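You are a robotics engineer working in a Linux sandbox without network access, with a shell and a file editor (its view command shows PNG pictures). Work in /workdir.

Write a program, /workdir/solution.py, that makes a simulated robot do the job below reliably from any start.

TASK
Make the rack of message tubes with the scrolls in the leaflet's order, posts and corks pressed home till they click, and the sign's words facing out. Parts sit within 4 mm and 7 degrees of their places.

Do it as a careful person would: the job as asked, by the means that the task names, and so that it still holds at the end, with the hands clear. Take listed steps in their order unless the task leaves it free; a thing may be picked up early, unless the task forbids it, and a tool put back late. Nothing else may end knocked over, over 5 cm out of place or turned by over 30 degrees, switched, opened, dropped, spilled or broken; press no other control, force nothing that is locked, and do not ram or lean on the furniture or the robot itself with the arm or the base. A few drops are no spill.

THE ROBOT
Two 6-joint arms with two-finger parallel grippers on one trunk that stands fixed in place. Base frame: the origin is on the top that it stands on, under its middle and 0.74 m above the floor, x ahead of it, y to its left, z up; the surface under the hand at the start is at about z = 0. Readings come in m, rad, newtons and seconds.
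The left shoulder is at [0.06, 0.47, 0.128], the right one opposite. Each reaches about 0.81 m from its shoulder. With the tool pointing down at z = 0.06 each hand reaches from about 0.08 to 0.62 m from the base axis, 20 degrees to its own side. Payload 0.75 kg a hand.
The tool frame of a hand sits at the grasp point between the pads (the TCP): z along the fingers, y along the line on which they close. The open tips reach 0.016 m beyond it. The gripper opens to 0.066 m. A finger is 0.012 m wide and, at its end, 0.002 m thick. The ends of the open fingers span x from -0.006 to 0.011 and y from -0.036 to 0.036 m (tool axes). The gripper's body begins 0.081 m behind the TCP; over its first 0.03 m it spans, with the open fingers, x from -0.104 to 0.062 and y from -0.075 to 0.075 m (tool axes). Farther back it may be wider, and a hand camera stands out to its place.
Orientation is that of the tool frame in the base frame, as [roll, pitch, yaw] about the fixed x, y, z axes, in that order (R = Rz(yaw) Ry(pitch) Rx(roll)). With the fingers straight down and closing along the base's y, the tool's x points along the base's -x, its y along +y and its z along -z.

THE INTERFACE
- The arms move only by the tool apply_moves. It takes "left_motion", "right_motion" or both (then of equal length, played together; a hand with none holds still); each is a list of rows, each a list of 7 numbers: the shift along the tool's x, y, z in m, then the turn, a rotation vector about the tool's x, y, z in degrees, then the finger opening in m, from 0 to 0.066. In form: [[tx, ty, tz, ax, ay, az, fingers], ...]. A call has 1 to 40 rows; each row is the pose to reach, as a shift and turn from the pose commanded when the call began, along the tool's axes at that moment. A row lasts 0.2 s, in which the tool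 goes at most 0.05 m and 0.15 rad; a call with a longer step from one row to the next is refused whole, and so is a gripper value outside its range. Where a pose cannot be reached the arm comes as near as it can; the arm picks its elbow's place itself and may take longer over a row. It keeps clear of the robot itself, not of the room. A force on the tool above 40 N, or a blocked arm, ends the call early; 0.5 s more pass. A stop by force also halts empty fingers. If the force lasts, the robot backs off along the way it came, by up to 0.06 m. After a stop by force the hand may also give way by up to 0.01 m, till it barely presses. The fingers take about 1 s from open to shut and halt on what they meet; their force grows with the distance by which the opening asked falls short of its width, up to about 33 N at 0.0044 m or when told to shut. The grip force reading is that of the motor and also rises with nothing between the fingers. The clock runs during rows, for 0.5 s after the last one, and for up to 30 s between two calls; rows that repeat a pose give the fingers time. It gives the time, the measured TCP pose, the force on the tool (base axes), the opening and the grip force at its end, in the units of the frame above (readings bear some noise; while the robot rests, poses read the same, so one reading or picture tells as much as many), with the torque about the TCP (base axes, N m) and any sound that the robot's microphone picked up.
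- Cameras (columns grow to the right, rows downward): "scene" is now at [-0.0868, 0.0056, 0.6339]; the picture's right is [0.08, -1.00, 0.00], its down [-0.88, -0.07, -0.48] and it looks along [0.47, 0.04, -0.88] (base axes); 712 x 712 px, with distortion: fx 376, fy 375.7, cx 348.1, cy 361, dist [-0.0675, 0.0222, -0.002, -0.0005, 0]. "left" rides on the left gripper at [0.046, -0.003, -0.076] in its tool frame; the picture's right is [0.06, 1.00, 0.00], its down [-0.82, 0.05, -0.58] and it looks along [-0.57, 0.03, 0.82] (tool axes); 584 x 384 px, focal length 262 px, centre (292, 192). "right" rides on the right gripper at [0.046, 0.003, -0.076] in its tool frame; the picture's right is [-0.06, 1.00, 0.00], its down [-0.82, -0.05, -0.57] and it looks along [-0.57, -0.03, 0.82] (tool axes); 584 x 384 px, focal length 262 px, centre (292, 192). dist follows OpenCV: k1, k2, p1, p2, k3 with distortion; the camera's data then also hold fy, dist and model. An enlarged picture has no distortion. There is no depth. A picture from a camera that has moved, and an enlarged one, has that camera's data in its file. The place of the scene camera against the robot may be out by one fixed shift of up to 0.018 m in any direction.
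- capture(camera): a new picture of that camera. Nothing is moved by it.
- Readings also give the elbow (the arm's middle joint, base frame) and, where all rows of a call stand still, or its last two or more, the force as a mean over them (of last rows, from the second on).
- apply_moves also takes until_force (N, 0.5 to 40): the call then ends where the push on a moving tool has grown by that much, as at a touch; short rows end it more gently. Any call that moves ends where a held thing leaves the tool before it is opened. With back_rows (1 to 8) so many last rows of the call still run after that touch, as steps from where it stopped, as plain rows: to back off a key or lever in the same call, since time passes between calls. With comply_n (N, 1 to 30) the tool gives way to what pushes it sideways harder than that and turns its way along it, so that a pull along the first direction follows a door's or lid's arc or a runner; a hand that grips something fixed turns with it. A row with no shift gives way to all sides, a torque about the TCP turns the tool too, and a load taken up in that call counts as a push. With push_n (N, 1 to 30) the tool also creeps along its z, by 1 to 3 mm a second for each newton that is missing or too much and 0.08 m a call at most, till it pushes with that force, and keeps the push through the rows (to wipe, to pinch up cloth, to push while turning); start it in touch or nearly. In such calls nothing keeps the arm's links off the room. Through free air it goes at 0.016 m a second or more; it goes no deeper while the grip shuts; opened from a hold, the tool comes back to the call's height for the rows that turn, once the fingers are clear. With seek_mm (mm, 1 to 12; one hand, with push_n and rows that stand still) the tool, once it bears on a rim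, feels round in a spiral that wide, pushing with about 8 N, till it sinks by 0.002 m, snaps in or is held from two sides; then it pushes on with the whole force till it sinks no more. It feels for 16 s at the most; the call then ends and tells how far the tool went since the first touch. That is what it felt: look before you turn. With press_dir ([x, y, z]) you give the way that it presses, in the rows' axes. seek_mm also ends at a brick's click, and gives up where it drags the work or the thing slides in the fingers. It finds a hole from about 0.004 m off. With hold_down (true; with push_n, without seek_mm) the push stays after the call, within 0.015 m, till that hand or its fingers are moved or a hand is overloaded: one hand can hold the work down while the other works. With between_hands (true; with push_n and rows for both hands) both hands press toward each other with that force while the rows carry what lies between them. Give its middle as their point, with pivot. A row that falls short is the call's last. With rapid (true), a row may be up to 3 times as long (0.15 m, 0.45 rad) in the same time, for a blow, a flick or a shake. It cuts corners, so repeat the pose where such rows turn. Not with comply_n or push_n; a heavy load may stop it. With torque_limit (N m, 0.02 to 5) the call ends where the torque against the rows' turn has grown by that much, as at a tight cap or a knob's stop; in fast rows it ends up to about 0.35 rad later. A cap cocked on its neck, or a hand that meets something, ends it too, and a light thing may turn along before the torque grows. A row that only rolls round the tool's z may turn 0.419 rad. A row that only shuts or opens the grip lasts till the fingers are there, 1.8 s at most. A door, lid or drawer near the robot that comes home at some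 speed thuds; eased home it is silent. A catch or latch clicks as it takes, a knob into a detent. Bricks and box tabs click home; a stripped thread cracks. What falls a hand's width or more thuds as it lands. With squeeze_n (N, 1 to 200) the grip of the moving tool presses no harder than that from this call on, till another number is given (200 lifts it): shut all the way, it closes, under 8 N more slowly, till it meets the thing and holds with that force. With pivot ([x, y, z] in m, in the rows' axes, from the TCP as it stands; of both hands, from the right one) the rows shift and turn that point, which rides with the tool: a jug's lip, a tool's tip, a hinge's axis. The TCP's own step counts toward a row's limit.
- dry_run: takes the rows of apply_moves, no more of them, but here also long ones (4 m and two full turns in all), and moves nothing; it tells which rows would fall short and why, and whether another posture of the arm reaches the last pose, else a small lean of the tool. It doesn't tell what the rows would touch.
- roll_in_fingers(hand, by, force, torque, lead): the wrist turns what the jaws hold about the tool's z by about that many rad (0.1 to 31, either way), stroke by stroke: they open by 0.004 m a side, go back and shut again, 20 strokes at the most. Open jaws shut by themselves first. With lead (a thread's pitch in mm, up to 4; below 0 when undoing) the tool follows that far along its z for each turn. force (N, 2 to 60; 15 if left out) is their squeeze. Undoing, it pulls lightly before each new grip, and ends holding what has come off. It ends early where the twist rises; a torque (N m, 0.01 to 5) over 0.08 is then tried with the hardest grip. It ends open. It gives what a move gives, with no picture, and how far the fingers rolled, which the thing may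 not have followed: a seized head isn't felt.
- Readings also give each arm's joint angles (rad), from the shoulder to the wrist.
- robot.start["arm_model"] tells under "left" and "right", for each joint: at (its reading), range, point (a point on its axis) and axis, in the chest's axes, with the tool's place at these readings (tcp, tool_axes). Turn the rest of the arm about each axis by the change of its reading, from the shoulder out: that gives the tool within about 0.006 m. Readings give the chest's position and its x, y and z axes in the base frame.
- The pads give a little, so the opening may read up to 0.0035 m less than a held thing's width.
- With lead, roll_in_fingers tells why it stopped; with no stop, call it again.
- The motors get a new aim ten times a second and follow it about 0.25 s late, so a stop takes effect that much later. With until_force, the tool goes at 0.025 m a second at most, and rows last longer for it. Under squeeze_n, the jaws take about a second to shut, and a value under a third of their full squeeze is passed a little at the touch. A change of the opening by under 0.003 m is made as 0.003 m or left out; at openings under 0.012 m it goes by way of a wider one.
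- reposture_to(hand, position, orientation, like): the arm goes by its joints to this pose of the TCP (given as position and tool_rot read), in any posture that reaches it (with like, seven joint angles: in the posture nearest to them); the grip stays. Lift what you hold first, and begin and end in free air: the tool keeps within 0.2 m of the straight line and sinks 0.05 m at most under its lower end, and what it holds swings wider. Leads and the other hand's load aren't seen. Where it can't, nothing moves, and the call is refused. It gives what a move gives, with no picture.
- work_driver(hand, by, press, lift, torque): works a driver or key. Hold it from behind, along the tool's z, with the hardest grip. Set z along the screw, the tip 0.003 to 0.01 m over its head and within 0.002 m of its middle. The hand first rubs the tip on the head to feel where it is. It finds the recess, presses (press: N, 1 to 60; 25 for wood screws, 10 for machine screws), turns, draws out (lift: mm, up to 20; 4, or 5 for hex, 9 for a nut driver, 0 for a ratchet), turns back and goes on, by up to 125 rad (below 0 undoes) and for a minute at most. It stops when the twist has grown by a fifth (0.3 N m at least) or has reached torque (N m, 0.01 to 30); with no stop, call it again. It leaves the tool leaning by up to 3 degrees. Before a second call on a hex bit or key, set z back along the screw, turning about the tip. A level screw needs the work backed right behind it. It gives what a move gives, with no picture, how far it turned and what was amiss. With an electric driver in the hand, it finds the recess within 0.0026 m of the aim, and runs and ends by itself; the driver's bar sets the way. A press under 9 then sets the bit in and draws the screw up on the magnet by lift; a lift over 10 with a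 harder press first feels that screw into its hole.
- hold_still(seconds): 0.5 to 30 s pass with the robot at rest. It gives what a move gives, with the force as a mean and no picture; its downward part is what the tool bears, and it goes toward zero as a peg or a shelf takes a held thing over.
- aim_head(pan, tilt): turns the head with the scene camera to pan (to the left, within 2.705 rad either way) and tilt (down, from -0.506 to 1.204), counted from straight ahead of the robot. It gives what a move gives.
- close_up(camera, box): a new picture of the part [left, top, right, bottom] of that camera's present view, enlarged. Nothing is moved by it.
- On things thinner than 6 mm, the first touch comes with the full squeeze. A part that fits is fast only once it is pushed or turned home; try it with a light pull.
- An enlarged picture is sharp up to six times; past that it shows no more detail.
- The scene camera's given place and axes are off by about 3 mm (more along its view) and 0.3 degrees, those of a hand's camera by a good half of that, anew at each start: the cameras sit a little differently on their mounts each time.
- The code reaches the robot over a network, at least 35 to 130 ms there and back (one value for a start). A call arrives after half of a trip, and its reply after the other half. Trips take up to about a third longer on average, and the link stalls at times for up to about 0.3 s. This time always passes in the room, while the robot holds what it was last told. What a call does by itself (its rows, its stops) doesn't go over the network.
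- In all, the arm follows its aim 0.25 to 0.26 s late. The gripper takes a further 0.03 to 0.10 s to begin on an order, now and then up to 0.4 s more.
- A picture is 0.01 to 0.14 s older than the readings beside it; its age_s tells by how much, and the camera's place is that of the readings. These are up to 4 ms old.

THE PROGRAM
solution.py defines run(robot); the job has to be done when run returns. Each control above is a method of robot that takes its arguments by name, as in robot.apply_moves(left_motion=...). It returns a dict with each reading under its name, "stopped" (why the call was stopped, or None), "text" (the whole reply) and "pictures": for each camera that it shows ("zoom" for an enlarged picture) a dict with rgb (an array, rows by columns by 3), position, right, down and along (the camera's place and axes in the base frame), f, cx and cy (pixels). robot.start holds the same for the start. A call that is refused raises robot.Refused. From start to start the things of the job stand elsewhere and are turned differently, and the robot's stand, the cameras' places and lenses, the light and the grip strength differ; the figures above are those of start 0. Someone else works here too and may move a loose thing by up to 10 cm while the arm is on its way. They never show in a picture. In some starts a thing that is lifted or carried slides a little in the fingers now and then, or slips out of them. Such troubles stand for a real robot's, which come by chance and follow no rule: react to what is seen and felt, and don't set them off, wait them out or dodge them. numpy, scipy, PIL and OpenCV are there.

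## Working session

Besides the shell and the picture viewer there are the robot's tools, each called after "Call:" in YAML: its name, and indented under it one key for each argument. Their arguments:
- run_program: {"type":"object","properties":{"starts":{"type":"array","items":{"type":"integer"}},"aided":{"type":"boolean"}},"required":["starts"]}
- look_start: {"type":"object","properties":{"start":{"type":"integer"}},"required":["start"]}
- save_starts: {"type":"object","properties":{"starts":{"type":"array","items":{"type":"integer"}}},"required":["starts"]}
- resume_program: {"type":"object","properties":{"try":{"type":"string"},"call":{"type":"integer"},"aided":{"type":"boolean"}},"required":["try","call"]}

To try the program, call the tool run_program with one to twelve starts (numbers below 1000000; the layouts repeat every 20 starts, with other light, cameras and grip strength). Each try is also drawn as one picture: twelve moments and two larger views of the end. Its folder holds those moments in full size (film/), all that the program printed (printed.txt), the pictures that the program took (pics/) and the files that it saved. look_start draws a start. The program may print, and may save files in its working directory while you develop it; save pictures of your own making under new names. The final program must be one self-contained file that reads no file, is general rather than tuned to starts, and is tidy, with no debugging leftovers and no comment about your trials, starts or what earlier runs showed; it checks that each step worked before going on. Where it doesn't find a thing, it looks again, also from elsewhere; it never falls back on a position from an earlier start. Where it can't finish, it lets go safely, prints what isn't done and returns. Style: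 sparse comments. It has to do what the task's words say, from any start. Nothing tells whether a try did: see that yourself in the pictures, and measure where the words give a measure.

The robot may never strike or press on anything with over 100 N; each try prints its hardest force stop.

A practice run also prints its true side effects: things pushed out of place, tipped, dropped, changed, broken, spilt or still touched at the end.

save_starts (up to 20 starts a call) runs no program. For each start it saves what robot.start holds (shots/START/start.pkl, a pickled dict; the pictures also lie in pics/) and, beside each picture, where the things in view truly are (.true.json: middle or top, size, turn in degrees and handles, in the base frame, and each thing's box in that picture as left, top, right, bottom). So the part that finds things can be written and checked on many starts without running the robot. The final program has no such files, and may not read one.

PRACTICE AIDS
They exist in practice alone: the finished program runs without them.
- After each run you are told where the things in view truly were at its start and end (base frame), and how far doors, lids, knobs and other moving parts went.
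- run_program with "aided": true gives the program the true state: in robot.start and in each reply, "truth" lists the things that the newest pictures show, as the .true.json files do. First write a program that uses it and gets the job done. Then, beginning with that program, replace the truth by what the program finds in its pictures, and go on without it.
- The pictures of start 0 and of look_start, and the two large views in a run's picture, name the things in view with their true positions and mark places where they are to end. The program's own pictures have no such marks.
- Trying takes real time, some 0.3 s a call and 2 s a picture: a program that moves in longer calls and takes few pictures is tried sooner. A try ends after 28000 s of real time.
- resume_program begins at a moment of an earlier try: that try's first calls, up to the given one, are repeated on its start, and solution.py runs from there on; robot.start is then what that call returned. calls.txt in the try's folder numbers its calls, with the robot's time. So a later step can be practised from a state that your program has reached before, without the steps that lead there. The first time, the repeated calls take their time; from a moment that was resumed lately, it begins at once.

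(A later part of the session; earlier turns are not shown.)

Call:
run_program:
  starts: [240,245,246,247,251,254]
  aided: true

```text
start 240: the program ran to its end; ended at 1484 s after 1042 calls; force stops 0; side effects: none; picture: runs/067_start240/film.png
truly, at the start (base frame, m): rack top plate middle [0.27, 0.015, 0.021], turned -90.0 degrees; message tube middle [0.475, 0.343, 0.053], turned 100.0 degrees; pink message scroll middle [0.437, -0.292, 0.046], turned -90.0 degrees; message tube middle [0.507, 0.474, 0.012], turned -176.0 degrees; yellow message scroll middle [0.437, -0.151, 0.046], turned -90.0 degrees; message tube middle [0.396, 0.298, 0.053], turned 178.0 degrees; green message scroll middle [0.437, -0.339, 0.046], turned -90.0 degrees; message tube middle [0.509, 0.118, 0.053], turned 161.0 degrees; blue message scroll middle [0.437, -0.198, 0.046], turned -90.0 degrees; message tube middle [0.481, 0.172, 0.053], turned -111.0 degrees; purple message scroll middle [0.437, -0.245, 0.046], turned -90.0 degrees; rack sign middle [0.27, -0.225, 0.025], turned -90.0 degrees; rack post middle [0.185, 0.107, 0.011], turned -71.0 degrees; rack post middle [0.27, 0.388, 0.019], turned 162.0 degrees; cork stopper middle [0.389, 0.345, 0.021], turned -18.0 degrees; cork stopper middle [0.514, 0.279, 0.021], turned 39.0 degrees
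truly, at the end (base frame, m): rack top plate middle [0.389, 0.014, 0.069], turned -90.0 degrees; message tube middle [0.388, 0.055, 0.063], turned 57.0 degrees; pink message scroll middle [0.39, 0.095, 0.057], turned 63.0 degrees; message tube middle [0.388, 0.095, 0.063], turned 3.0 degrees; yellow message scroll middle [0.39, 0.055, 0.057], turned -59.0 degrees; message tube middle [0.389, 0.014, 0.063], turned 149.0 degrees; green message scroll middle [0.389, 0.013, 0.057], turned -42.0 degrees; message tube middle [0.389, -0.026, 0.063], turned 142.0 degrees; blue message scroll middle [0.391, -0.028, 0.057], turned -41.0 degrees; message tube middle [0.39, -0.066, 0.063], turned -125.0 degrees; purple message scroll middle [0.39, -0.066, 0.057], turned -68.0 degrees; rack sign middle [0.354, 0.014, 0.035], turned -90.0 degrees; rack post middle [0.389, -0.096, 0.051], turned 157.0 degrees; rack post middle [0.387, 0.124, 0.051], turned -54.0 degrees; cork stopper middle [0.388, 0.095, 0.107], turned -39.0 degrees; cork stopper middle [0.39, -0.066, 0.107], turned -7.0 degrees
setback: DROP post
setback: DROP plate
setback: DROP tube
setback: DROP scroll
setback: DROP scroll
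setback: DROP cork
setback: DROP cork

start 245: the program ran to its end; ended at 1398 s after 1011 calls; force stops 0; side effects: none; picture: runs/067_start245/film.png
truly, at the start (base frame, m): rack top plate middle [0.27, 0.015, 0.021], turned -90.0 degrees; message tube middle [0.383, 0.396, 0.053], turned 10.0 degrees; pink message scroll middle [0.437, -0.292, 0.046], turned -90.0 degrees; message tube middle [0.33, 0.369, 0.053], turned 66.0 degrees; yellow message scroll middle [0.437, -0.151, 0.046], turned -90.0 degrees; message tube middle [0.575, 0.407, 0.012], turned 90.0 degrees; green message scroll middle [0.437, -0.339, 0.046], turned -90.0 degrees; message tube middle [0.51, 0.091, 0.053], turned -80.0 degrees; blue message scroll middle [0.437, -0.198, 0.046], turned -90.0 degrees; message tube middle [0.503, 0.008, 0.053], turned 88.0 degrees; purple message scroll middle [0.437, -0.245, 0.046], turned -90.0 degrees; rack sign middle [0.27, -0.225, 0.025], turned -90.0 degrees; rack post middle [0.187, 0.238, 0.011], turned 122.0 degrees; rack post middle [0.224, 0.317, 0.019], turned 138.0 degrees; cork stopper middle [0.353, 0.259, 0.021], turned 105.0 degrees; cork stopper middle [0.394, 0.329, 0.021], turned 35.0 degrees
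truly, at the end (base frame, m): rack top plate middle [0.389, 0.016, 0.069], turned -90.0 degrees; message tube middle [0.388, 0.016, 0.063], turned -41.0 degrees; pink message scroll middle [0.388, 0.096, 0.057], turned -163.0 degrees; message tube middle [0.388, -0.024, 0.063], turned 25.0 degrees; yellow message scroll middle [0.39, 0.056, 0.057], turned -29.0 degrees; message tube middle [0.388, 0.096, 0.063], turned 39.0 degrees; green message scroll middle [0.389, 0.015, 0.057], turned -55.0 degrees; message tube middle [0.388, 0.057, 0.063], turned -126.0 degrees; blue message scroll middle [0.388, -0.026, 0.057], turned -55.0 degrees; message tube middle [0.388, -0.064, 0.063], turned 87.0 degrees; purple message scroll middle [0.389, -0.065, 0.057], turned -44.0 degrees; rack sign middle [0.355, 0.016, 0.035], turned -90.0 degrees; rack post middle [0.389, -0.094, 0.051], turned 32.0 degrees; rack post middle [0.389, 0.126, 0.051], turned 44.0 degrees; cork stopper middle [0.388, 0.096, 0.107], turned 84.0 degrees; cork stopper middle [0.388, 0.057, 0.107], turned -27.0 degrees
setback: DROP plate
setback: DROP tube
setback: DROP tube
setback: DROP scroll
setback: DROP scroll
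setback: DROP scroll
setback: DROP cork

start 246: the program ran to its end; ended at 1139 s after 798 calls; force stops 0; side effects: none; picture: runs/067_start246/film.png
truly, at the start (base frame, m): rack top plate middle [0.27, 0.015, 0.021], turned -90.0 degrees; message tube middle [0.336, 0.277, 0.053], turned -102.0 degrees; pink message scroll middle [0.437, -0.292, 0.046], turned -90.0 degrees; message tube middle [0.412, 0.465, 0.012], turned -5.0 degrees; yellow message scroll middle [0.437, -0.151, 0.046], turned -90.0 degrees; message tube middle [0.519, 0.317, 0.053], turned -158.0 degrees; green message scroll middle [0.437, -0.339, 0.046], turned -90.0 degrees; message tube middle [0.493, 0.193, 0.053], turned -62.0 degrees; blue message scroll middle [0.437, -0.198, 0.046], turned -90.0 degrees; message tube middle [0.458, -0.016, 0.053], turned 51.0 degrees; purple message scroll middle [0.437, -0.245, 0.046], turned -90.0 degrees; rack sign middle [0.27, -0.225, 0.025], turned -90.0 degrees; rack post middle [0.184, -0.057, 0.009], turned -178.0 degrees; rack post middle [0.179, 0.008, 0.009], turned 44.0 degrees; cork stopper middle [0.508, 0.264, 0.021], turned -102.0 degrees; cork stopper middle [0.337, 0.432, 0.013], turned -180.0 degrees
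truly, at the end (base frame, m): rack top plate middle [0.388, 0.017, 0.069], turned -90.0 degrees; message tube middle [0.388, 0.017, 0.063], turned -167.0 degrees; pink message scroll middle [0.39, 0.096, 0.057], turned -20.0 degrees; message tube middle [0.388, 0.096, 0.063], turned 150.0 degrees; yellow message scroll middle [0.47, -0.152, 0.031], turned -97.0 degrees; message tube middle [0.388, -0.063, 0.063], turned 161.0 degrees; green message scroll middle [0.437, -0.339, 0.046], turned -90.0 degrees; message tube middle [0.389, -0.023, 0.063], turned -95.0 degrees; blue message scroll middle [0.437, -0.198, 0.046], turned -90.0 degrees; message tube middle [0.388, 0.057, 0.063], turned 81.0 degrees; purple message scroll middle [0.437, -0.245, 0.046], turned -90.0 degrees; rack sign middle [0.27, -0.225, 0.025], turned -90.0 degrees; rack post middle [0.387, 0.127, 0.051], turned -60.0 degrees; rack post middle [0.389, -0.093, 0.051], turned 126.0 degrees; cork stopper middle [0.508, 0.264, 0.021], turned -102.0 degrees; cork stopper middle [0.337, 0.432, 0.013], turned -180.0 degrees
setback: DROP post
setback: DROP plate
setback: DROP tube
setback: DROP tube
setback: DROP tube
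setback: DROP scroll
setback: DROP scroll
setback: no scroll is to be seen
setback: no scroll is to be seen
setback: no scroll is to be seen
setback: no scroll is to be seen
setback: the scroll is not where it was
not done: too many setbacks; still to mount: 4 x scroll, 5 x cork, 1 x sign

start 247: the program ran to its end; ended at 1270 s after 918 calls; force stops 0; side effects: none; picture: runs/067_start247/film.png
truly, at the start (base frame, m): rack top plate middle [0.27, 0.015, 0.021], turned -90.0 degrees; message tube middle [0.339, 0.27, 0.053], turned -133.0 degrees; pink message scroll middle [0.437, -0.292, 0.046], turned -90.0 degrees; message tube middle [0.52, 0.361, 0.053], turned -81.0 degrees; yellow message scroll middle [0.437, -0.151, 0.046], turned -90.0 degrees; message tube middle [0.316, 0.362, 0.053], turned -112.0 degrees; green message scroll middle [0.437, -0.339, 0.046], turned -90.0 degrees; message tube middle [0.437, 0.225, 0.056], turned -90.0 degrees; blue message scroll middle [0.437, -0.198, 0.046], turned -90.0 degrees; message tube middle [0.502, -0.125, 0.053], turned -70.0 degrees; purple message scroll middle [0.437, -0.245, 0.046], turned -90.0 degrees; rack sign middle [0.27, -0.225, 0.025], turned -90.0 degrees; rack post middle [0.25, 0.367, 0.019], turned -153.0 degrees; rack post middle [0.2, 0.294, 0.017], turned 146.0 degrees; cork stopper middle [0.476, 0.279, 0.021], turned 155.0 degrees; cork stopper middle [0.567, 0.274, 0.011], turned 63.0 degrees
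truly, at the end (base frame, m): rack top plate middle [0.389, 0.015, 0.069], turned -90.0 degrees; message tube middle [0.389, 0.015, 0.063], turned -158.0 degrees; pink message scroll middle [0.389, 0.096, 0.057], turned 59.0 degrees; message tube middle [0.389, 0.056, 0.063], turned -132.0 degrees; yellow message scroll middle [0.389, 0.056, 0.057], turned -60.0 degrees; message tube middle [0.388, -0.026, 0.063], turned -143.0 degrees; green message scroll middle [0.39, 0.015, 0.057], turned -48.0 degrees; message tube middle [0.389, 0.096, 0.063], turned -109.0 degrees; blue message scroll middle [0.389, -0.026, 0.057], turned -15.0 degrees; message tube middle [0.388, -0.065, 0.063], turned -59.0 degrees; purple message scroll middle [0.388, -0.064, 0.057], turned -70.0 degrees; rack sign middle [0.355, 0.016, 0.035], turned -90.0 degrees; rack post middle [0.388, -0.095, 0.051], turned 166.0 degrees; rack post middle [0.388, 0.125, 0.051], turned -95.0 degrees; cork stopper middle [0.389, 0.055, 0.107], turned 94.0 degrees; cork stopper middle [0.388, -0.065, 0.107], turned 129.0 degrees
setback: DROP plate
setback: DROP tube
setback: DROP tube
setback: DROP scroll
setback: DROP cork

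start 251: the program ran to its end; ended at 1356 s after 1016 calls; force stops 0; side effects: none; picture: runs/067_start251/film.png
truly, at the start (base frame, m): rack top plate middle [0.27, -0.035, 0.021], turned -90.0 degrees; message tube middle [0.523, 0.303, 0.053], turned -154.0 degrees; pink message scroll middle [0.437, -0.342, 0.046], turned -90.0 degrees; message tube middle [0.369, 0.281, 0.053], turned 28.0 degrees; yellow message scroll middle [0.437, -0.201, 0.046], turned -90.0 degrees; message tube middle [0.517, 0.244, 0.053], turned -106.0 degrees; green message scroll middle [0.437, -0.389, 0.046], turned -90.0 degrees; message tube middle [0.493, -0.043, 0.053], turned -8.0 degrees; blue message scroll middle [0.437, -0.248, 0.046], turned -90.0 degrees; message tube middle [0.333, 0.154, 0.053], turned -38.0 degrees; purple message scroll middle [0.437, -0.295, 0.046], turned -90.0 degrees; rack sign middle [0.27, -0.275, 0.025], turned -90.0 degrees; rack post middle [0.216, -0.149, 0.019], turned 97.0 degrees; rack post middle [0.279, 0.13, 0.019], turned 19.0 degrees; cork stopper middle [0.454, 0.379, 0.011], turned -13.0 degrees; cork stopper middle [0.384, 0.218, 0.021], turned 80.0 degrees
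truly, at the end (base frame, m): rack top plate middle [0.389, -0.036, 0.069], turned -90.0 degrees; message tube middle [0.389, -0.076, 0.063], turned 155.0 degrees; pink message scroll middle [0.388, 0.045, 0.057], turned -38.0 degrees; message tube middle [0.388, 0.046, 0.063], turned -2.0 degrees; yellow message scroll middle [0.389, 0.005, 0.057], turned -42.0 degrees; message tube middle [0.389, -0.035, 0.063], turned -135.0 degrees; green message scroll middle [0.391, -0.036, 0.057], turned -34.0 degrees; message tube middle [0.388, -0.115, 0.063], turned 3.0 degrees; blue message scroll middle [0.39, -0.076, 0.057], turned -52.0 degrees; message tube middle [0.388, 0.005, 0.063], turned -58.0 degrees; purple message scroll middle [0.388, -0.115, 0.057], turned -80.0 degrees; rack sign middle [0.355, -0.035, 0.035], turned -90.0 degrees; rack post middle [0.388, 0.075, 0.051], turned -123.0 degrees; rack post middle [0.389, -0.145, 0.051], turned 116.0 degrees; cork stopper middle [0.388, 0.005, 0.107], turned 17.0 degrees; cork stopper middle [0.388, 0.046, 0.107], turned 42.0 degrees
setback: DROP plate
setback: DROP tube
setback: DROP tube
setback: DROP scroll
setback: DROP scroll
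setback: DROP scroll
setback: DROP cork

start 254: the program ran to its end; ended at 1210 s after 865 calls; force stops 0; side effects: none; picture: runs/067_start254/film.png
truly, at the start (base frame, m): rack top plate middle [0.27, -0.035, 0.021], turned -90.0 degrees; message tube middle [0.363, 0.263, 0.053], turned 83.0 degrees; pink message scroll middle [0.437, -0.342, 0.046], turned -90.0 degrees; message tube middle [0.336, 0.201, 0.053], turned -121.0 degrees; yellow message scroll middle [0.437, -0.201, 0.046], turned -90.0 degrees; message tube middle [0.497, 0.24, 0.053], turned 37.0 degrees; green message scroll middle [0.437, -0.389, 0.046], turned -90.0 degrees; message tube middle [0.505, 0.147, 0.053], turned 39.0 degrees; blue message scroll middle [0.437, -0.248, 0.046], turned -90.0 degrees; message tube middle [0.501, -0.078, 0.053], turned 175.0 degrees; purple message scroll middle [0.437, -0.295, 0.046], turned -90.0 degrees; rack sign middle [0.27, -0.275, 0.025], turned -90.0 degrees; rack post middle [0.24, 0.133, 0.019], turned 116.0 degrees; rack post middle [0.178, 0.061, 0.009], turned 167.0 degrees; cork stopper middle [0.503, 0.358, 0.021], turned -150.0 degrees; cork stopper middle [0.39, 0.348, 0.021], turned -84.0 degrees
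truly, at the end (base frame, m): rack top plate middle [0.39, -0.034, 0.069], turned -89.0 degrees; message tube middle [0.388, 0.005, 0.063], turned 52.0 degrees; pink message scroll middle [0.39, 0.047, 0.057], turned 74.0 degrees; message tube middle [0.39, -0.035, 0.063], turned -141.0 degrees; yellow message scroll middle [0.392, 0.005, 0.057], turned -21.0 degrees; message tube middle [0.389, 0.047, 0.063], turned 0.0 degrees; green message scroll middle [0.39, -0.035, 0.057], turned -33.0 degrees; message tube middle [0.39, -0.075, 0.063], turned 9.0 degrees; blue message scroll middle [0.39, -0.076, 0.057], turned -100.0 degrees; message tube middle [0.391, -0.114, 0.063], turned -174.0 degrees; purple message scroll middle [0.39, -0.114, 0.057], turned -80.0 degrees; rack sign middle [0.356, -0.035, 0.035], turned -89.0 degrees; rack post middle [0.388, 0.076, 0.051], turned 29.0 degrees; rack post middle [0.391, -0.144, 0.051], turned 5.0 degrees; cork stopper middle [0.389, 0.047, 0.107], turned -179.0 degrees; cork stopper middle [0.389, 0.005, 0.107], turned -124.0 degrees
setback: DROP plate
setback: DROP scroll
setback: DROP scroll
setback: DROP scroll
```

```bash
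cd /workdir; ls; wc -l src/*.py; cat runs/067_start246/notes.txt | tail -80
```

```text
build.py
dev
mont.py
pics
runs
shots
solution.py
src
src_bak_019
src_bak_021
src_bak_024
src_bak_027
src_bak_048
src_bak_056
src_bak_059
src_old
start0
tab.py
v
   124 src/a_geometry.py
   173 src/b_things.py
   217 src/c_view.py
   346 src/d_find.py
   281 src/e_arm.py
   188 src/f_plan.py
   232 src/g_site.py
   217 src/h_hands.py
   402 src/i_job.py
  2180 total
[596]   sink 5 [ 0.1 -1.6  0.  -3.5 -0.8  0.1] push 1.5 snap
[596] ENTERED 1
[597] LETGO scroll [ 1.7 -1.8 40. ]
[599]   grip 24 24
[602]   fit base r5 [-0.2 -0.   0.1 -0.3  0.8 -0. ] 0.665 
[602]   fit scroll r8 [ 1.5 -0.9 -0.5 -1.8 11.4 -0. ] 0.476 
[602] INSPECT scroll 1 -0.491
[602] STEP 11 scroll 0.04
[602] PLAN scroll cost 1.18 right from [  71.8 -165.9   46.3] up 1.0 pitch 32 goal cpu 0.2
[605]   fit scroll r7 [ 0.4 -0.3  0.2  2.8 -6.7  0. ] 0.797 
[608]   sink 1 [ 0.1  0.3  0.1  1.4  0.4 -1.2] push -0.4 snap
[609]   grip 0 12
[610] DROP scroll 48.5
[611]   grip 19 19
[612]   grip 0 0
[612] SETBACK DROP scroll
[612] RECOVER
[650]   fit base r5 [-0.2 -0.   0.3 -1.7 -0.5 -2. ] 0.791 
[650]   fit tube block r5 [-0.2  0.1  0.1  0.5 -0.1 -0. ] 0.911 
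[650]   fit scroll block r5 [ 0.2 -0.1 -0.3 -0.4  0.  -0.3] 0.877 
[650]   fit sign r5 [ 0.1 -0.2 -0.2  1.  -0.3  1.5] 0.795 
[650]   fit cork r5 [-0.2 -0.2 -0.2 -0.2 -1.  -0. ] 0.846 
[650]   fit cork r5 [ 0.1  0.1  0.3  0.5 -0.   0. ] 0.74 
[650]   fit cork r5 [ 0.1  0.1 -0.1  0.  -0.9 -0. ] 0.868 
[650]   fit cork r5 [ 0.1 -0.1 -0.1 -0.8  0.  -0. ] 0.836 
[650]   fit cork r5 [-0.2  0.3  0.   0.1  0.  30.8] 0.614 
[650] SURVEY c[ 122 -191   20]:1.36 c[81 59 21]:1.31 c[143 249  20]:1.31 c[  78 -392   20]:1.29 c[-28 425  13]:0.99
[650] SETBACK no scroll is to be seen
[650] RECOVER
[682]   fit base r5 [-0.1 -0.   0.2 -1.  -0.4 -0.7] 0.79 
[682]   fit tube block r5 [ 0.1  0.1 -0.2  0.7  0.6  1. ] 0.857 
[682]   fit scroll block r5 [-0.  -0.   0.   0.9 -0.   1.1] 0.875 
[682]   fit sign r5 [-0.2  0.2  0.2 -0.2  1.   0.3] 0.834 
[682]   fit cork r5 [ 0.3  0.1 -0.2 -0.2 -0.4 -0. ] 0.721 
[682]   fit cork r5 [-0.3 -0.2 -0.1 -0.   0.1 -0. ] 0.619 
[682]   fit cork r5 [-0.  -0.   0.   0.2 -1.  -0. ] 0.871 
[682]   fit cork r5 [-0.1 -0.1 -0.  -0.5 -0.2 -0. ] 0.833 
[682]   fit cork r5 [-0.2 -0.3  0.1 -0.4  0.  -0.5] 0.63 
[682] SURVEY c[ 122 -191   20]:1.36 c[81 59 20]:1.31 c[143 249  20]:1.31 c[  78 -392   20]:1.29 c[-28 425  13]:0.99
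[682] SETBACK no scroll is to be seen
[682] RECOVER
[720]   fit base r5 [-0.1 -0.   0.1 -0.5 -0.3 -0.3] 0.792 
[720]   fit tube block r5 [-0.3 -0.1  0.3 -1.3  0.4 -0.9] 0.882 
[720]   fit scroll block r5 [ 0.1 -0.1 -0.1 -0.2  0.3 -0.4] 0.917 
[720]   fit sign r5 [-0.1 -0.   0.2  0.3  0.2 -1. ] 0.792 
[720]   fit cork r5 [ 0.1 -0.1 -0.  -0.3 -0.8 -0. ] 0.861 
[720]   fit cork r5 [-0.1  0.1 -0.2  0.2  0.2  0. ] 0.816 
[720]   fit cork r5 [-0.  -0.1  0.   0.6 -0.5  0. ] 0.842 
[720]   fit cork r5 [-0.1  0.   0.2 -0.4 -0.  -0. ] 0.848 
[720]   fit cork r5 [  0.1  -0.    0.   -0.1  -0.  -10.4] 0.597 
[720] SURVEY c[ 122 -191   20]:1.36 c[81 59 20]:1.31 c[143 249  20]:1.31 c[  78 -392   20]:1.29 c[-28 425  13]:0.99
[720] SETBACK no scroll is to be seen
[720] RECOVER
[758]   fit base r5 [-0.  -0.   0.  -0.3 -0.1 -0.3] 0.789 
[758]   fit tube block r5 [ 0.2 -0.  -0.1  0.5 -0.5  0.3] 0.919 
[758]   fit scroll block r5 [ 0.1  0.  -0.1 -0.6 -0.3 -0.7] 0.879 
[758]   fit sign r5 [ 0.4 -0.2 -0.4  0.4 -0.8  0.7] 0.791 
[758]   fit cork r5 [-0.2  0.   0.  -0.4 -0.2 -0. ] 0.807 
[758]   fit cork r5 [ 0.2  0.4 -0.3 -0.3 -0.  -0. ] 0.74 
[758]   fit cork r5 [ 0.1  0.2 -0.1  0.3 -1.4 -0. ] 0.866 
[758]   fit cork r5 [ 0.1  0.2 -0.1 -0.4  0.  -0. ] 0.824 
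[758]   fit cork r5 [-0.1  0.   0.1  0.   0.   0.4] 0.59 
[758] SURVEY c[ 122 -191   20]:1.36 c[81 59 20]:1.31 c[143 249  20]:1.31 c[  78 -392   20]:1.29 c[-28 425  13]:0.99
[758] SETBACK no scroll is to be seen
[758] RECOVER
[790]   fit base r5 [-0.  -0.   0.  -0.3 -0.1 -0.1] 0.79 
[790]   fit tube block r5 [-0.   0.  -0.   0.   0.7 -0.1] 0.89 
[790]   fit scroll block r5 [ 0.  -0.1 -0.1 -0.1  0.2  0.2] 0.917 
[790]   fit sign r5 [ 0.   0.1 -0.2  0.5 -0.6  0.6] 0.876 
[790]   fit cork r5 [ 0.2  0.  -0.  -0.5 -0.1 -0. ] 0.736 
[790]   fit cork r5 [ 0.1 -0.2  0.1 -0.5 -0.3 -0. ] 0.746 
[790]   fit cork r5 [ 0.2 -0.1 -0.1  0.3 -0.7  0. ] 0.848 
[790]   fit cork r5 [ 0.1  0.  -0.1 -0.4  0.1 -0. ] 0.811 
[790]   fit cork r5 [  0.4   0.1  -0.3   0.   -0.  -12.4] 0.538 
[790]   fit scroll r4 [-0.3 -0.   0.3 -0.  -0.2 -2. ] 0.367 
[790] SURVEY c[ 122 -191   20]:1.36 c[81 59 20]:1.31 c[143 249  20]:1.31 c[  78 -392   20]:1.29 c[-28 425  12]:0.99 s[ 126 -167   18]:0.55
[790] PLAN scroll cost 49.4 right from [ 126.4 -167.    18.1] up 0.0 pitch -90 (array([ -13.5, -231.4,   16.5]), 0) cpu 0.7
[794]   fit scroll r7 [  0.1  -0.4   1.7   7.6  90.2 165.5] 0.416 
[794] SETBACK the scroll is not where it was
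[794] RECOVER
```

```bash
cd /workdir; cat src/a_geometry.py src/b_things.py src/c_view.py
```

```text
"""Builds the rack of message tubes that the leaflet shows.

All poses are in the frame of the cutting mat (origin on the table under its middle). The mat's
printed grid tells where each camera truly is, and the hand cameras so calibrate the arms.
"""
import copy
import itertools

import cv2
import numpy as np
from numpy.linalg import inv, norm
from scipy.optimize import linear_sum_assignment
from scipy.spatial.transform import Rotation

UP = np.array([0.0, 0.0, 1.0])
DEG = np.pi / 180


class Setback(Exception):
    """Something didn't go as planned; a new look and a new try may mend it."""


class NoRoom(Setback):
    """The hand can't get at a thing in the planned way."""


class Trouble(Exception):
    """The job can't go on."""


# A fit that breaks down on a poor picture counts as a setback too.
SETBACKS = (Setback, ValueError, cv2.error)


# ---------------------------------------------------------------- geometry

def unit(v):
    return v / (norm(v, axis=-1, keepdims=True) + 1e-12)


def turn(axis, angle):
    angle = np.asarray(angle, float)
    i, j = (axis + 1) % 3, (axis + 2) % 3
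    R = np.zeros(angle.shape + (3, 3))
    R[..., axis, axis] = 1
    R[..., i, i] = R[..., j, j] = np.cos(angle)
    R[..., j, i], R[..., i, j] = np.sin(angle), -np.sin(angle)
    return R


def rot(vector):
    return Rotation.from_rotvec(np.array(vector, float)).as_matrix()


def frame(p=(0, 0, 0), R=np.eye(3)):
    p = np.asarray(p, float)
    T = np.zeros(np.broadcast_shapes(p.shape[:-1], R.shape[:-2]) + (4, 4))
    T[..., :3, :3], T[..., :3, 3], T[..., 3, 3] = R, p, 1
    return T


def nudged(T, x):
    return frame(T[..., :3, 3] + x[..., :3], rot(x[..., 3:6]) @ T[..., :3, :3])


def offset(A, B):
    """The nudge that takes pose B to pose A."""
    R = A[..., :3, :3] @ np.swapaxes(B[..., :3, :3], -1, -2)
    return np.concatenate([A[..., :3, 3] - B[..., :3, 3], Rotation.from_matrix(R).as_rotvec()], -1)


def lifted(T, dz):
    return frame(np.multiply.outer(dz, UP)) @ T


def levelled(T, z):
    return frame([*T[:2, 3], z], turn(2, np.arctan2(T[1, 0], T[0, 0])))


def carry(T, points):
    return points @ np.swapaxes(T[..., :3, :3], -1, -2) + T[..., None, :3, 3]


def lattice(*axes):
    return np.stack(np.meshgrid(*axes, indexing='ij'), -1).reshape(-1, len(axes))


def segment(a, b, step):
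    """Edges are rows of a point and a direction."""
    a, b = np.array(a, float), np.array(b, float)
    n = max(2, int(norm(b - a) / step))
    return np.c_[a + (b - a) * (np.arange(n)[:, None] + 0.5) / n, np.tile(unit(b - a), (n, 1))]


def rectangle(x, y, half_x, half_y, z, step):
    corners = [(x + i * half_x, y + j * half_y, z) for i, j in ((-1, 1), (-1, -1), (1, -1), (1, 1))]
    return np.vstack([segment(corners[k - 1], corners[k], step) for k in range(4)])


def circle(x, y, r, z, step):
    a = np.linspace(0, 2 * np.pi, max(8, int(2 * np.pi * r / step)), endpoint=False)
    return np.c_[x + r * np.cos(a), y + r * np.sin(a), z + 0 * a, -np.sin(a), np.cos(a), 0 * a]


def placed(T, edges):
    return np.c_[carry(T, edges[:, :3]), edges[:, 3:] @ T[:3, :3].T]


def solve(residual, prior, scale, x=None, rounds=4):
    """Robust least squares with a prior about zero; gives the solution and the data's information."""
    x = np.zeros(len(prior)) if x is None else x
    for _ in range(rounds):
        r = residual(x)
        J = np.stack([(residual(x + e * 1e-5) - r) / 1e-5 for e in np.eye(len(x))], 1)
        w = 1 / (1 + (r / scale) ** 2) ** 2 / scale ** 2
        info = J.T @ (J * w[:, None])
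        x = x - np.linalg.solve(info + prior, J.T @ (w * r) + prior @ x)
    return x, info


def weights(*sigmas):
    return np.diag(1 / np.hstack(sigmas) ** 2)


# ---------------------------------------------------------------- the things of the job

MAT_HALF, MAT_TOP = np.array([0.16, 0.40]), 0.010
GRID_PITCH, TABLE_END = 0.010, 0.605
ROW_X, POCKETS, STUDS = 0.008, np.arange(2, -3, -1) * 0.040, (0.110, -0.110)
SLOT_X = -0.026
BASE_HEIGHT, POCKET_DEPTH, SLOT_DEPTH = 0.016, 0.006, 0.006
POST_BODY, SOCKET_RADIUS = 0.040, 0.0042

# A solid is (radius or box half sizes, bottom, top); a hole is (x, y, radius) in the top face.
SOLIDS = {
    'post': [(0.009, 0, POST_BODY), (0.004, POST_BODY, 0.050)],
    'tube': [(0.01275, 0, 0.085)],
    'cork': [(0.008, 0, 0.009), (0.0125, 0.009, 0.0205)],
    'scroll': [(0.0065, 0, 0.066)],
    'plate': [((0.022, 0.125), 0, 0.006)],
    'sign': [((0.0025, 0.040), 0, 0.030)],
    'base': [((0.036, 0.125), 0, BASE_HEIGHT)],
    'tube block': [((0.022, 0.125), 0, 0.016)],
    'scroll block': [((0.018, 0.115), 0, 0.022)],
    'leaflet': [((0.001, 0.2125), 0, 0.302)],
    'plate stand': [((0.015, 0.004), 0, 0.008)],
    'sign stand': [((0.012, 0.026), 0, 0.010)],
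}
HOLES = {
    'plate': [(0, y, 0.0134) for y in POCKETS] + [(0, y, 0.005) for y in STUDS],
    'base': [(ROW_X, y, 0.0134) for y in POCKETS],
    'tube block': [(0, k * 0.050, 0.0135) for k in range(-2, 3)],
    'scroll block': [(0, k * 0.047, 0.0075) for k in range(-2, 3)],
}
TUBE_WALLS = [(0.01275, 0.002, 0.085), (0.010, 0.004, 0.085)]
ROUND = ('post', 'tube', 'cork', 'scroll')
UNLIKE_ENDS = ROUND[:3]
# The turns that leave a thing's outline nearly as it was.
FLIPS = {kind: frame([0, 0, z], turn(0, np.pi))
         for kind, z in (('post', POST_BODY), ('tube', 0.085), ('cork', 0.0205), ('scroll', 0.066))}


class Thing:
    """A thing with its origin at its bottom; it moves along with its bearer, a hand or another thing."""
    surety, doubtful = 0.03, False

    def __init__(self, kind, pose, hue=None):
        self.kind, self.hue = kind, hue
        self.bearer, self.seat, self.riders = None, pose, []
        self.solids = SOLIDS[kind]
        self.length = self.solids[-1][2]
        self.radius = max(np.ravel(s[0])[0] for s in self.solids)

    @property
    def pose(self):
        return self.bearer.pose @ self.seat if self.bearer else self.seat

    @pose.setter
    def pose(self, T):
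        self.seat = inv(self.bearer.pose) @ T if self.bearer else T

    def rest_on(self, bearer, pose):
        self.bearer = bearer
        self.pose = pose

    def at(self, x=0.0, y=0.0, z=0.0):
        return self.pose[:3] @ [x, y, z, 1]

    @property
    def middle(self):
        return self.at(z=self.length / 2)

    @property
    def standing(self):
        return self.pose[2, 2] > 0.9

    @property
    def lying(self):
        return not self.bearer and abs(self.pose[2, 2]) < 0.9

    def hides(self, eye, points, grow=-0.0003):
        """Which of the points the thing hides from the eye."""
        back = inv(self.pose)
        P = carry(back, points)
        d = carry(back, eye[None]) - P
        d = np.where(abs(d) < 1e-9, 1e-9, d)
        hidden = np.zeros(len(P), bool)
        for size, bottom, top in self.solids:
            spans = [((bottom - grow - P[:, 2]) / d[:, 2], (top + grow - P[:, 2]) / d[:, 2])]
            if self.kind in ROUND:
                a = (d[:, :2] ** 2).sum(1)
                b = (d[:, :2] * P[:, :2]).sum(1) / a
                s = np.sqrt(np.maximum(b * b - ((P[:, :2] ** 2).sum(1) - (size + grow) ** 2) / a, 0))
                spans.append((-b - s, -b + s))
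            else:
                spans += [((-h - grow - P[:, k]) / d[:, k], (h + grow - P[:, k]) / d[:, k])
                          for k, h in enumerate(size)]
            spans = np.sort(spans, 1)
            hidden |= np.maximum(spans[:, 0].max(0), 0) < np.minimum(spans[:, 1].min(0), 1)
        return hidden

    def contour(self, eye, step=0.002):
        """The edges that show from the eye, in the thing's own frame."""
        e = carry(inv(self.pose), eye[None])[0]
        edges = [circle(*hole, self.length, step) for hole in HOLES.get(self.kind, [])]
        for size, bottom, top in TUBE_WALLS if self.kind == 'tube' else self.solids:
            if self.kind in ROUND:
                spread = np.arccos(min(1, size / (norm(e[:2]) + 1e-9)))
                sides = [size * np.array([np.cos(a), np.sin(a)])
                         for a in np.arctan2(e[1], e[0]) + np.array([-spread, spread])]
                edges += [circle(0, 0, size, z, step) for z in (bottom, top)]
            else:
                sides = lattice([-1, 1], [-1, 1]) * size
                edges += [rectangle(0, 0, *size, z, 2 * step) for z in (bottom, top)]
            edges += [segment((*p, bottom), (*p, top), step) for p in sides]
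        if self.kind == 'post':
            edges.append(circle(0, 0, SOCKET_RADIUS, 0, step / 2))
        if self.kind == 'base':
            edges.append(rectangle(SLOT_X, 0, 0.00275, 0.0405, self.length, 2 * step))
        edges = np.vstack(edges + [placed(t.seat, t.contour(eye, 2 * step)) for t in self.riders])
        if self.kind == 'tube':
            return edges
        return edges[~self.hides(eye, carry(self.pose, edges[:, :3]), -0.0001)]

    def corners(self):
        """Points whose hull is the thing, in its own frame."""
        rims = [circle(0, 0, size, z, 0.006) if self.kind in ROUND else rectangle(0, 0, *size, z, 0.008)
                for size, *ends in self.solids for z in ends]
        return np.vstack(rims)[:, :3]

    def footprints(self):
        """Rows of x, y, yaw, half length, half width, corner radius, top."""
        if self.kind in ROUND and abs(self.pose[2, 2]) > 0.9:
            return [(*self.at(z=(bottom + top) / 2)[:2], 0, 0, 0, r, max(self.at(z=bottom)[2], self.at(z=top)[2]))
                    for r, bottom, top in self.solids]
        if self.kind == 'leaflet':
            yaw, half = np.arctan2(-self.pose[0, 1], self.pose[1, 1]), self.solids[0][0][1]
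            return [(*(self.at(z=z)[:2] + [0.1, 0]), yaw, 0.1, half, 0, self.at(z=z + 0.03)[2])
                    for z in np.arange(0, self.length, 0.03)]
        P = carry(self.pose, self.corners())
        (x, y), (w, h), angle = cv2.minAreaRect(P[:, :2].astype('f4') * 1000)
        return [(x / 1000, y / 1000, angle * DEG, w / 2000, h / 2000, 0, P[:, 2].max())]


def lowest(thing, pose=None):
    return carry(thing.pose if pose is None else pose, thing.corners())[:, 2].min()


def hidden_by(things, eye, points, grow=-0.0003):
    hidden = np.zeros(len(points), bool)
    for thing in things:
        hidden |= thing.hides(eye, points, grow)
    return hidden


def distances(footprints, points):
    """Distance of each point from the nearest of the upright columns."""
    nearest = np.full(points.shape[:-1], 1.0)
    lo, hi = points.reshape(-1, 3).min(0), points.reshape(-1, 3).max(0)
    for x, y, yaw, half_x, half_y, r, top in footprints:
        reach = np.hypot(half_x, half_y) + r + 0.04
        if top + 0.04 < lo[2] or (lo[:2] - reach > (x, y)).any() or (hi[:2] + reach < (x, y)).any():
            continue
        dx, dy = points[..., 0] - x, points[..., 1] - y
        c, s = np.cos(yaw), np.sin(yaw)
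        u, v = abs(c * dx + s * dy) - half_x, abs(c * dy - s * dx) - half_y
        side = np.hypot(np.maximum(u, 0), np.maximum(v, 0)) + np.minimum(np.maximum(u, v), 0) - r
        above = points[..., 2] - top
        d = np.hypot(np.maximum(side, 0), np.maximum(above, 0)) + np.minimum(np.maximum(side, above), 0)
        nearest = np.minimum(nearest, d)
    return nearest


def floor_at(xy):
    return np.where((abs(xy[..., :2]) < MAT_HALF).all(-1), MAT_TOP, 0.0)


# ---------------------------------------------------------------- pictures

# The step in red, green and blue from the mat to what lies beside or on it.
OFF_MAT = np.array([-1, 0.5, 0.5])


def stated_pose(picture):
    u, _, v = np.linalg.svd(np.c_[picture['right'], picture['down'], picture['along']])
    return frame(picture['position'], u @ v)


def stitch(pictures, f):
    """Joins enlarged pictures of one camera into one."""
    centres = np.array([[p['cx'], p['cy']] for p in pictures])
    sizes = np.array([p['rgb'].shape[1::-1] for p in pictures])
    scales = np.array([[f / p['f']] for p in pictures])
    lo, hi = (-centres * scales).min(0), ((sizes - centres) * scales).max(0)
    total = 0
    for p, centre, size, k in zip(pictures, centres, sizes, scales[:, 0]):
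        ramps = [np.minimum(np.arange(n), np.arange(n)[::-1]) for n in size[::-1]]
        w = np.minimum.outer(*ramps).astype('f4')[..., None]
        M = np.c_[np.eye(2) * k, -lo - 0.5 - k * (centre - 0.5)]
        total = total + cv2.warpAffine(np.dstack([p['rgb'] * w, w]), M, tuple((hi - lo).astype(int)))
    rgb = (total[..., :3] / (total[..., 3:] + 1e-3) + 0.5).astype('u1')
    return dict(pictures[0], f=f, cx=-lo[0], cy=-lo[1], rgb=rgb)


def summit(score, weight):
    """Sub-sample offset from the middle, and height, of the best peak of each row."""
    inner = score[:, 1:-1]
    peaks = (inner >= score[:, :-2]) & (inner >= score[:, 2:])
    i = np.argmax(inner * peaks * weight[1:-1], 1) + 1
    a, b, c = (score[np.arange(len(score)), i + k] for k in (-1, 0, 1))
    shift = np.clip(0.5 * (a - c) / np.minimum(a - 2 * b + c, -1e-9), -0.5, 0.5)
    return i + shift - score.shape[1] // 2, b * (b >= a) * (b >= c)


class View:
    def __init__(self, picture, pose):
        self.pose, self.f, self.rgb = pose, picture['f'], picture['rgb']
        self.centre = np.array([picture['cx'], picture['cy']]) - 0.5
        self.size = np.array(self.rgb.shape[1::-1])
        self.image = cv2.GaussianBlur(self.rgb.astype('f4'), (0, 0), 0.7)
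        log = np.log(self.image + 8)
        self.grey = log.mean(2)
        self.warmth = log[..., 0] - log[..., 2]
        self.green = log[..., 1] - (log[..., 0] + log[..., 2]) / 2
        self.teal = np.clip((log[..., 1:].mean(2) - log[..., 0] - 0.15) / 0.2, 0, 1)
        self.free = cv2.erode((self.rgb.max(2) > 0).astype('f4'), np.ones((3, 3)))
        self.tones = self.likeness = None

    @property
    def eye(self):
        return self.pose[:3, 3]

    def project(self, points, pose=None):
        pose = self.pose if pose is None else pose
        d = (points - pose[:3, 3]) @ pose[:3, :3]
        return d[..., :2] / np.maximum(d[..., 2:], 1e-3) * self.f + self.centre

    def rays(self, uv):
        return np.concatenate([(uv - self.centre) / self.f, np.ones(uv.shape[:-1] + (1,))], -1) @ self.pose[:3, :3].T

    def sample(self, image, uv):
        flat = np.clip(uv.reshape(-1, 2), -10, 1e4).astype('f4')
        padded = np.pad(flat, ((0, 1024 - len(flat) % 1024), (0, 0))).reshape(-1, 1024, 2)
        out = cv2.remap(image, padded, None, cv2.INTER_LINEAR, borderMode=cv2.BORDER_CONSTANT)
        return out.reshape((-1,) + image.shape[2:])[:len(flat)].reshape(uv.shape[:-1] + image.shape[2:])

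    def blot(self, mask, points):
        """Clears the outline of the points in the mask."""
        points = points[(points - self.eye) @ self.pose[:3, 2] > 0.01]
        if len(points) > 2:
            cv2.fillConvexPoly(mask, cv2.convexHull(self.project(points).astype('i4')), 0)

    def unmasked(self):
        view = copy.copy(self)
        view.free = np.pad(np.ones_like(self.free)[1:-1, 1:-1], 1)
        return view

    def sees(self, points):
        return self.sample(self.free, self.project(points)) > 0.9

    def across(self, edges):
        """Each edge's pixel, its tangent and normal there, and the pixels to a millimetre along it."""
        uv = self.project(edges[:, :3])
        t = self.project(edges[:, :3] + edges[:, 3:] * 1e-3) - uv
        return uv, unit(t), unit(t)[:, ::-1] * [1, -1], norm(t, axis=1)

    def profiles(self, edges, reach, colour=None):
        """The steps in colour along a line across each edge; also the lines' offsets, middles and normals."""
        uv, t, n, _ = self.across(edges)
        step = max(1, reach / 20)
        s = np.arange(-int(reach / step) - 2, int(reach / step) + 3) * step
        line = uv[:, None] + s[:, None] * n[:, None]
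        p = sum(self.sample(self.image, line + k * t[:, None]) for k in (-1.5, 0, 1.5)) / 3
        d = (p[:, 2:] - p[:, :-2]) / (p.mean((1, 2), keepdims=True) + 10)
        if colour is None:
            grey = d.mean(2, keepdims=True)
            score = np.hypot(1.4 * grey[..., 0], 2.5 * norm(d - grey, axis=2))
        else:
            score = d @ colour
        free = self.sample(self.free, line) > 0.9
        return score * (free[:, 2:] & free[:, :-2]), s[1:-1], uv, n

    def find_edges(self, edges, reach, colour=None):
        """The strength, pixel and normal of the best step in colour near each edge."""
        score, s, uv, n = self.profiles(edges, reach, colour)
        shift, strength = summit(score, np.exp(-0.5 * (s / reach) ** 2))
        return strength, uv + n * (shift * (s[1] - s[0]))[:, None], n

    def find_grid(self, reach):
        """Edges on the mat's lines, their pixels, and normals scaled to millimetres."""
        uv, t, n, along = self.across(GRID)
        wide = abs(((self.project(GRID[:, :3] + GRID[:, [4, 3, 5]] * 1e-3) - uv) * n).sum(1))
        clean = cv2.erode(self.teal * self.free, np.ones((5, 5)))
        keep = (self.sample(clean, uv) > 0.9) & (wide > 0.55) & (wide < 8)
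        P, uv, t, n, along, wide = (a[keep] for a in (GRID, uv, t, n, along, wide))
        s = np.arange(-15, 16) * 0.4
        line = uv[:, None] + s[:, None] * (n * wide[:, None])[:, None]
        p = sum(self.sample(self.grey, line + k * (t * along[:, None])[:, None]) for k in np.linspace(-3, 3, 5)) / 5
        p = (p[:, 2:] + p[:, 1:-1] + p[:, :-2]) / 3
        ridge = p[:, 4:-4] - np.maximum(p[:, 8:], p[:, :-8]) / 2 - (p[:, 8:] + p[:, :-8]) / 4
        shift, height = summit(ridge, np.exp(-0.5 * (s[5:-5] / reach) ** 2))
        ok = height > 0.004
        return P[ok], (uv + n * (shift * 0.4 * wide)[:, None])[ok], (n / wide[:, None])[ok]

    def shows_mat(self, points, things):
        Q = self.eye + (points - self.eye) * (MAT_TOP - self.eye[2]) / (points[:, 2:] - self.eye[2])
        return (abs(Q[:, :2]) < MAT_HALF).all(1) & ~hidden_by(things, self.eye, Q, 0)

    def mat_border(self, things):
        """The edges of the mat's visible part, all with the mat on the same hand."""
        edges = [rectangle(0, 0, *MAT_HALF, MAT_TOP, 0.006)]
        edges += [placed(t.pose, rectangle(0, 0, *t.solids[0][0], z, 0.004))
                  for t in things if t.kind not in ROUND for z in (0, t.length)]
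        edges = np.vstack(edges)
        aside = unit(np.cross(edges[:, 3:], self.eye - edges[:, :3])) * 0.0005
        a, b = (self.shows_mat(edges[:, :3] + k * aside, things) for k in (1, -1))
        edges[a, 3:] *= -1
        return edges[a != b]

    def match_mat(self, covariance, things):
        """Moves the camera till the mat's colour lies where it should (cross-entropy search)."""
        uv = lattice(np.arange(4, self.size[0], 10), np.arange(4, self.size[1], 10))
        uv = uv[self.free[uv[:, 1], uv[:, 0]] > 0.5]
        label, rays = self.teal[uv[:, 1], uv[:, 0]] * 2 - 1, self.rays(uv)
        random = np.random.default_rng(0)
        mean, spread, prior = np.zeros(6), covariance, inv(covariance)

        def cells(xy):
            return xy[..., ::-1] / 0.004 + [300, 200]

        for _ in range(7):
            eye = self.eye + mean[:3]
            expected = np.zeros((400, 600), 'f4')
            patches = [(lattice([-1, 1], [-1, 1]) * MAT_HALF, 2)]
            for P in (carry(t.pose, t.corners()) for t in things):
                shadow = eye + (P - eye) * (MAT_TOP - eye[2]) / np.minimum(P[:, 2:] - eye[2], -0.02)
                patches.append((shadow[:, :2], 0))
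            for xy, value in patches:
                cv2.fillConvexPoly(expected, cv2.convexHull((cells(xy) * 8).astype('i4')), value, 8, 3)
            X = random.multivariate_normal(mean, spread, 300)
            X[0] = mean
            D, p = rays @ np.swapaxes(rot(X[:, 3:]), 1, 2), self.eye + X[:, :3]
            Q = p[:, None, :2] + D[..., :2] * ((MAT_TOP - p[:, 2:]) / np.minimum(D[..., 2], -1e-3))[..., None]
            agree = (self.sample(cv2.GaussianBlur(expected, (0, 0), 1), cells(Q)) * label).sum(1)
            best = X[np.argsort(0.5 * ((X @ prior) * X).sum(1) - agree / 4)[:25]]
            mean, spread = best.mean(0), 1.5 * np.cov(best.T) + 0.08 * spread
        self.pose = nudged(self.pose, mean)

    def miscount(self, things):
        """The shift by whole lines of the grid that lays the mat's border best on the picture."""
        edges = self.mat_border(things)
        shifts = lattice([0, -1, 1], [0, -1, 1], [0]) * GRID_PITCH
        agree = np.array([self.find_edges(edges - np.r_[shift, 0, 0, 0], 2, OFF_MAT)[0] > 0.06 for shift in shifts])
        gain = (agree > agree[0]).sum(1) - 2 * (agree < agree[0]).sum(1)
        return shifts[gain.argmax() if gain.max() > 5 else 0]

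    def locate(self, covariance, things, border_reaches=()):
        """Finds the camera's pose from the mat; gives the fit's information, or None if it is poor."""
        start, prior = self.pose, inv(covariance)
        x = np.zeros(6)

        def misfit(x):
            return ((self.project(P[:, :3], nudged(start, x)) - q) * n).sum(1)

        for reach in border_reaches:
            edges = self.mat_border(things)
            strength, q, n = self.find_edges(edges, reach, OFF_MAT)
            P, q, n = (a[strength > 0.06] for a in (edges, q, n))
            x, _ = solve(misfit, prior, reach / 2, x)
            self.pose = nudged(start, x)
        for reach in (2.5, 1.5, 1, 1):
            P, q, n = self.find_grid(reach)
            x, info = solve(misfit, prior, reach / 2, x)
            self.pose = nudged(start, x)
        # The lines of both directions have to agree.
        if len(P) > 80 and ((abs(misfit(x)) < 0.5) @ P[:, 3:5] > 0.62 * P[:, 3:5].sum(0) + 3).all():
            shift = self.miscount(things)
            if border_reaches or not shift.any():
                self.pose = frame(shift) @ self.pose
                return info
        self.pose = start
        return None


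def mat_grid():
    xs, ys = (np.arange(1 - n, n) * GRID_PITCH for n in np.round(MAT_HALF / GRID_PITCH))
    along_y = lattice(xs, ys[:-1] + GRID_PITCH / 2, [MAT_TOP], [0], [1], [0])
    along_x = lattice(xs[:-1] + GRID_PITCH / 2, ys, [MAT_TOP], [1], [0], [0])
    return np.vstack([along_y, along_x])


GRID = mat_grid()
```

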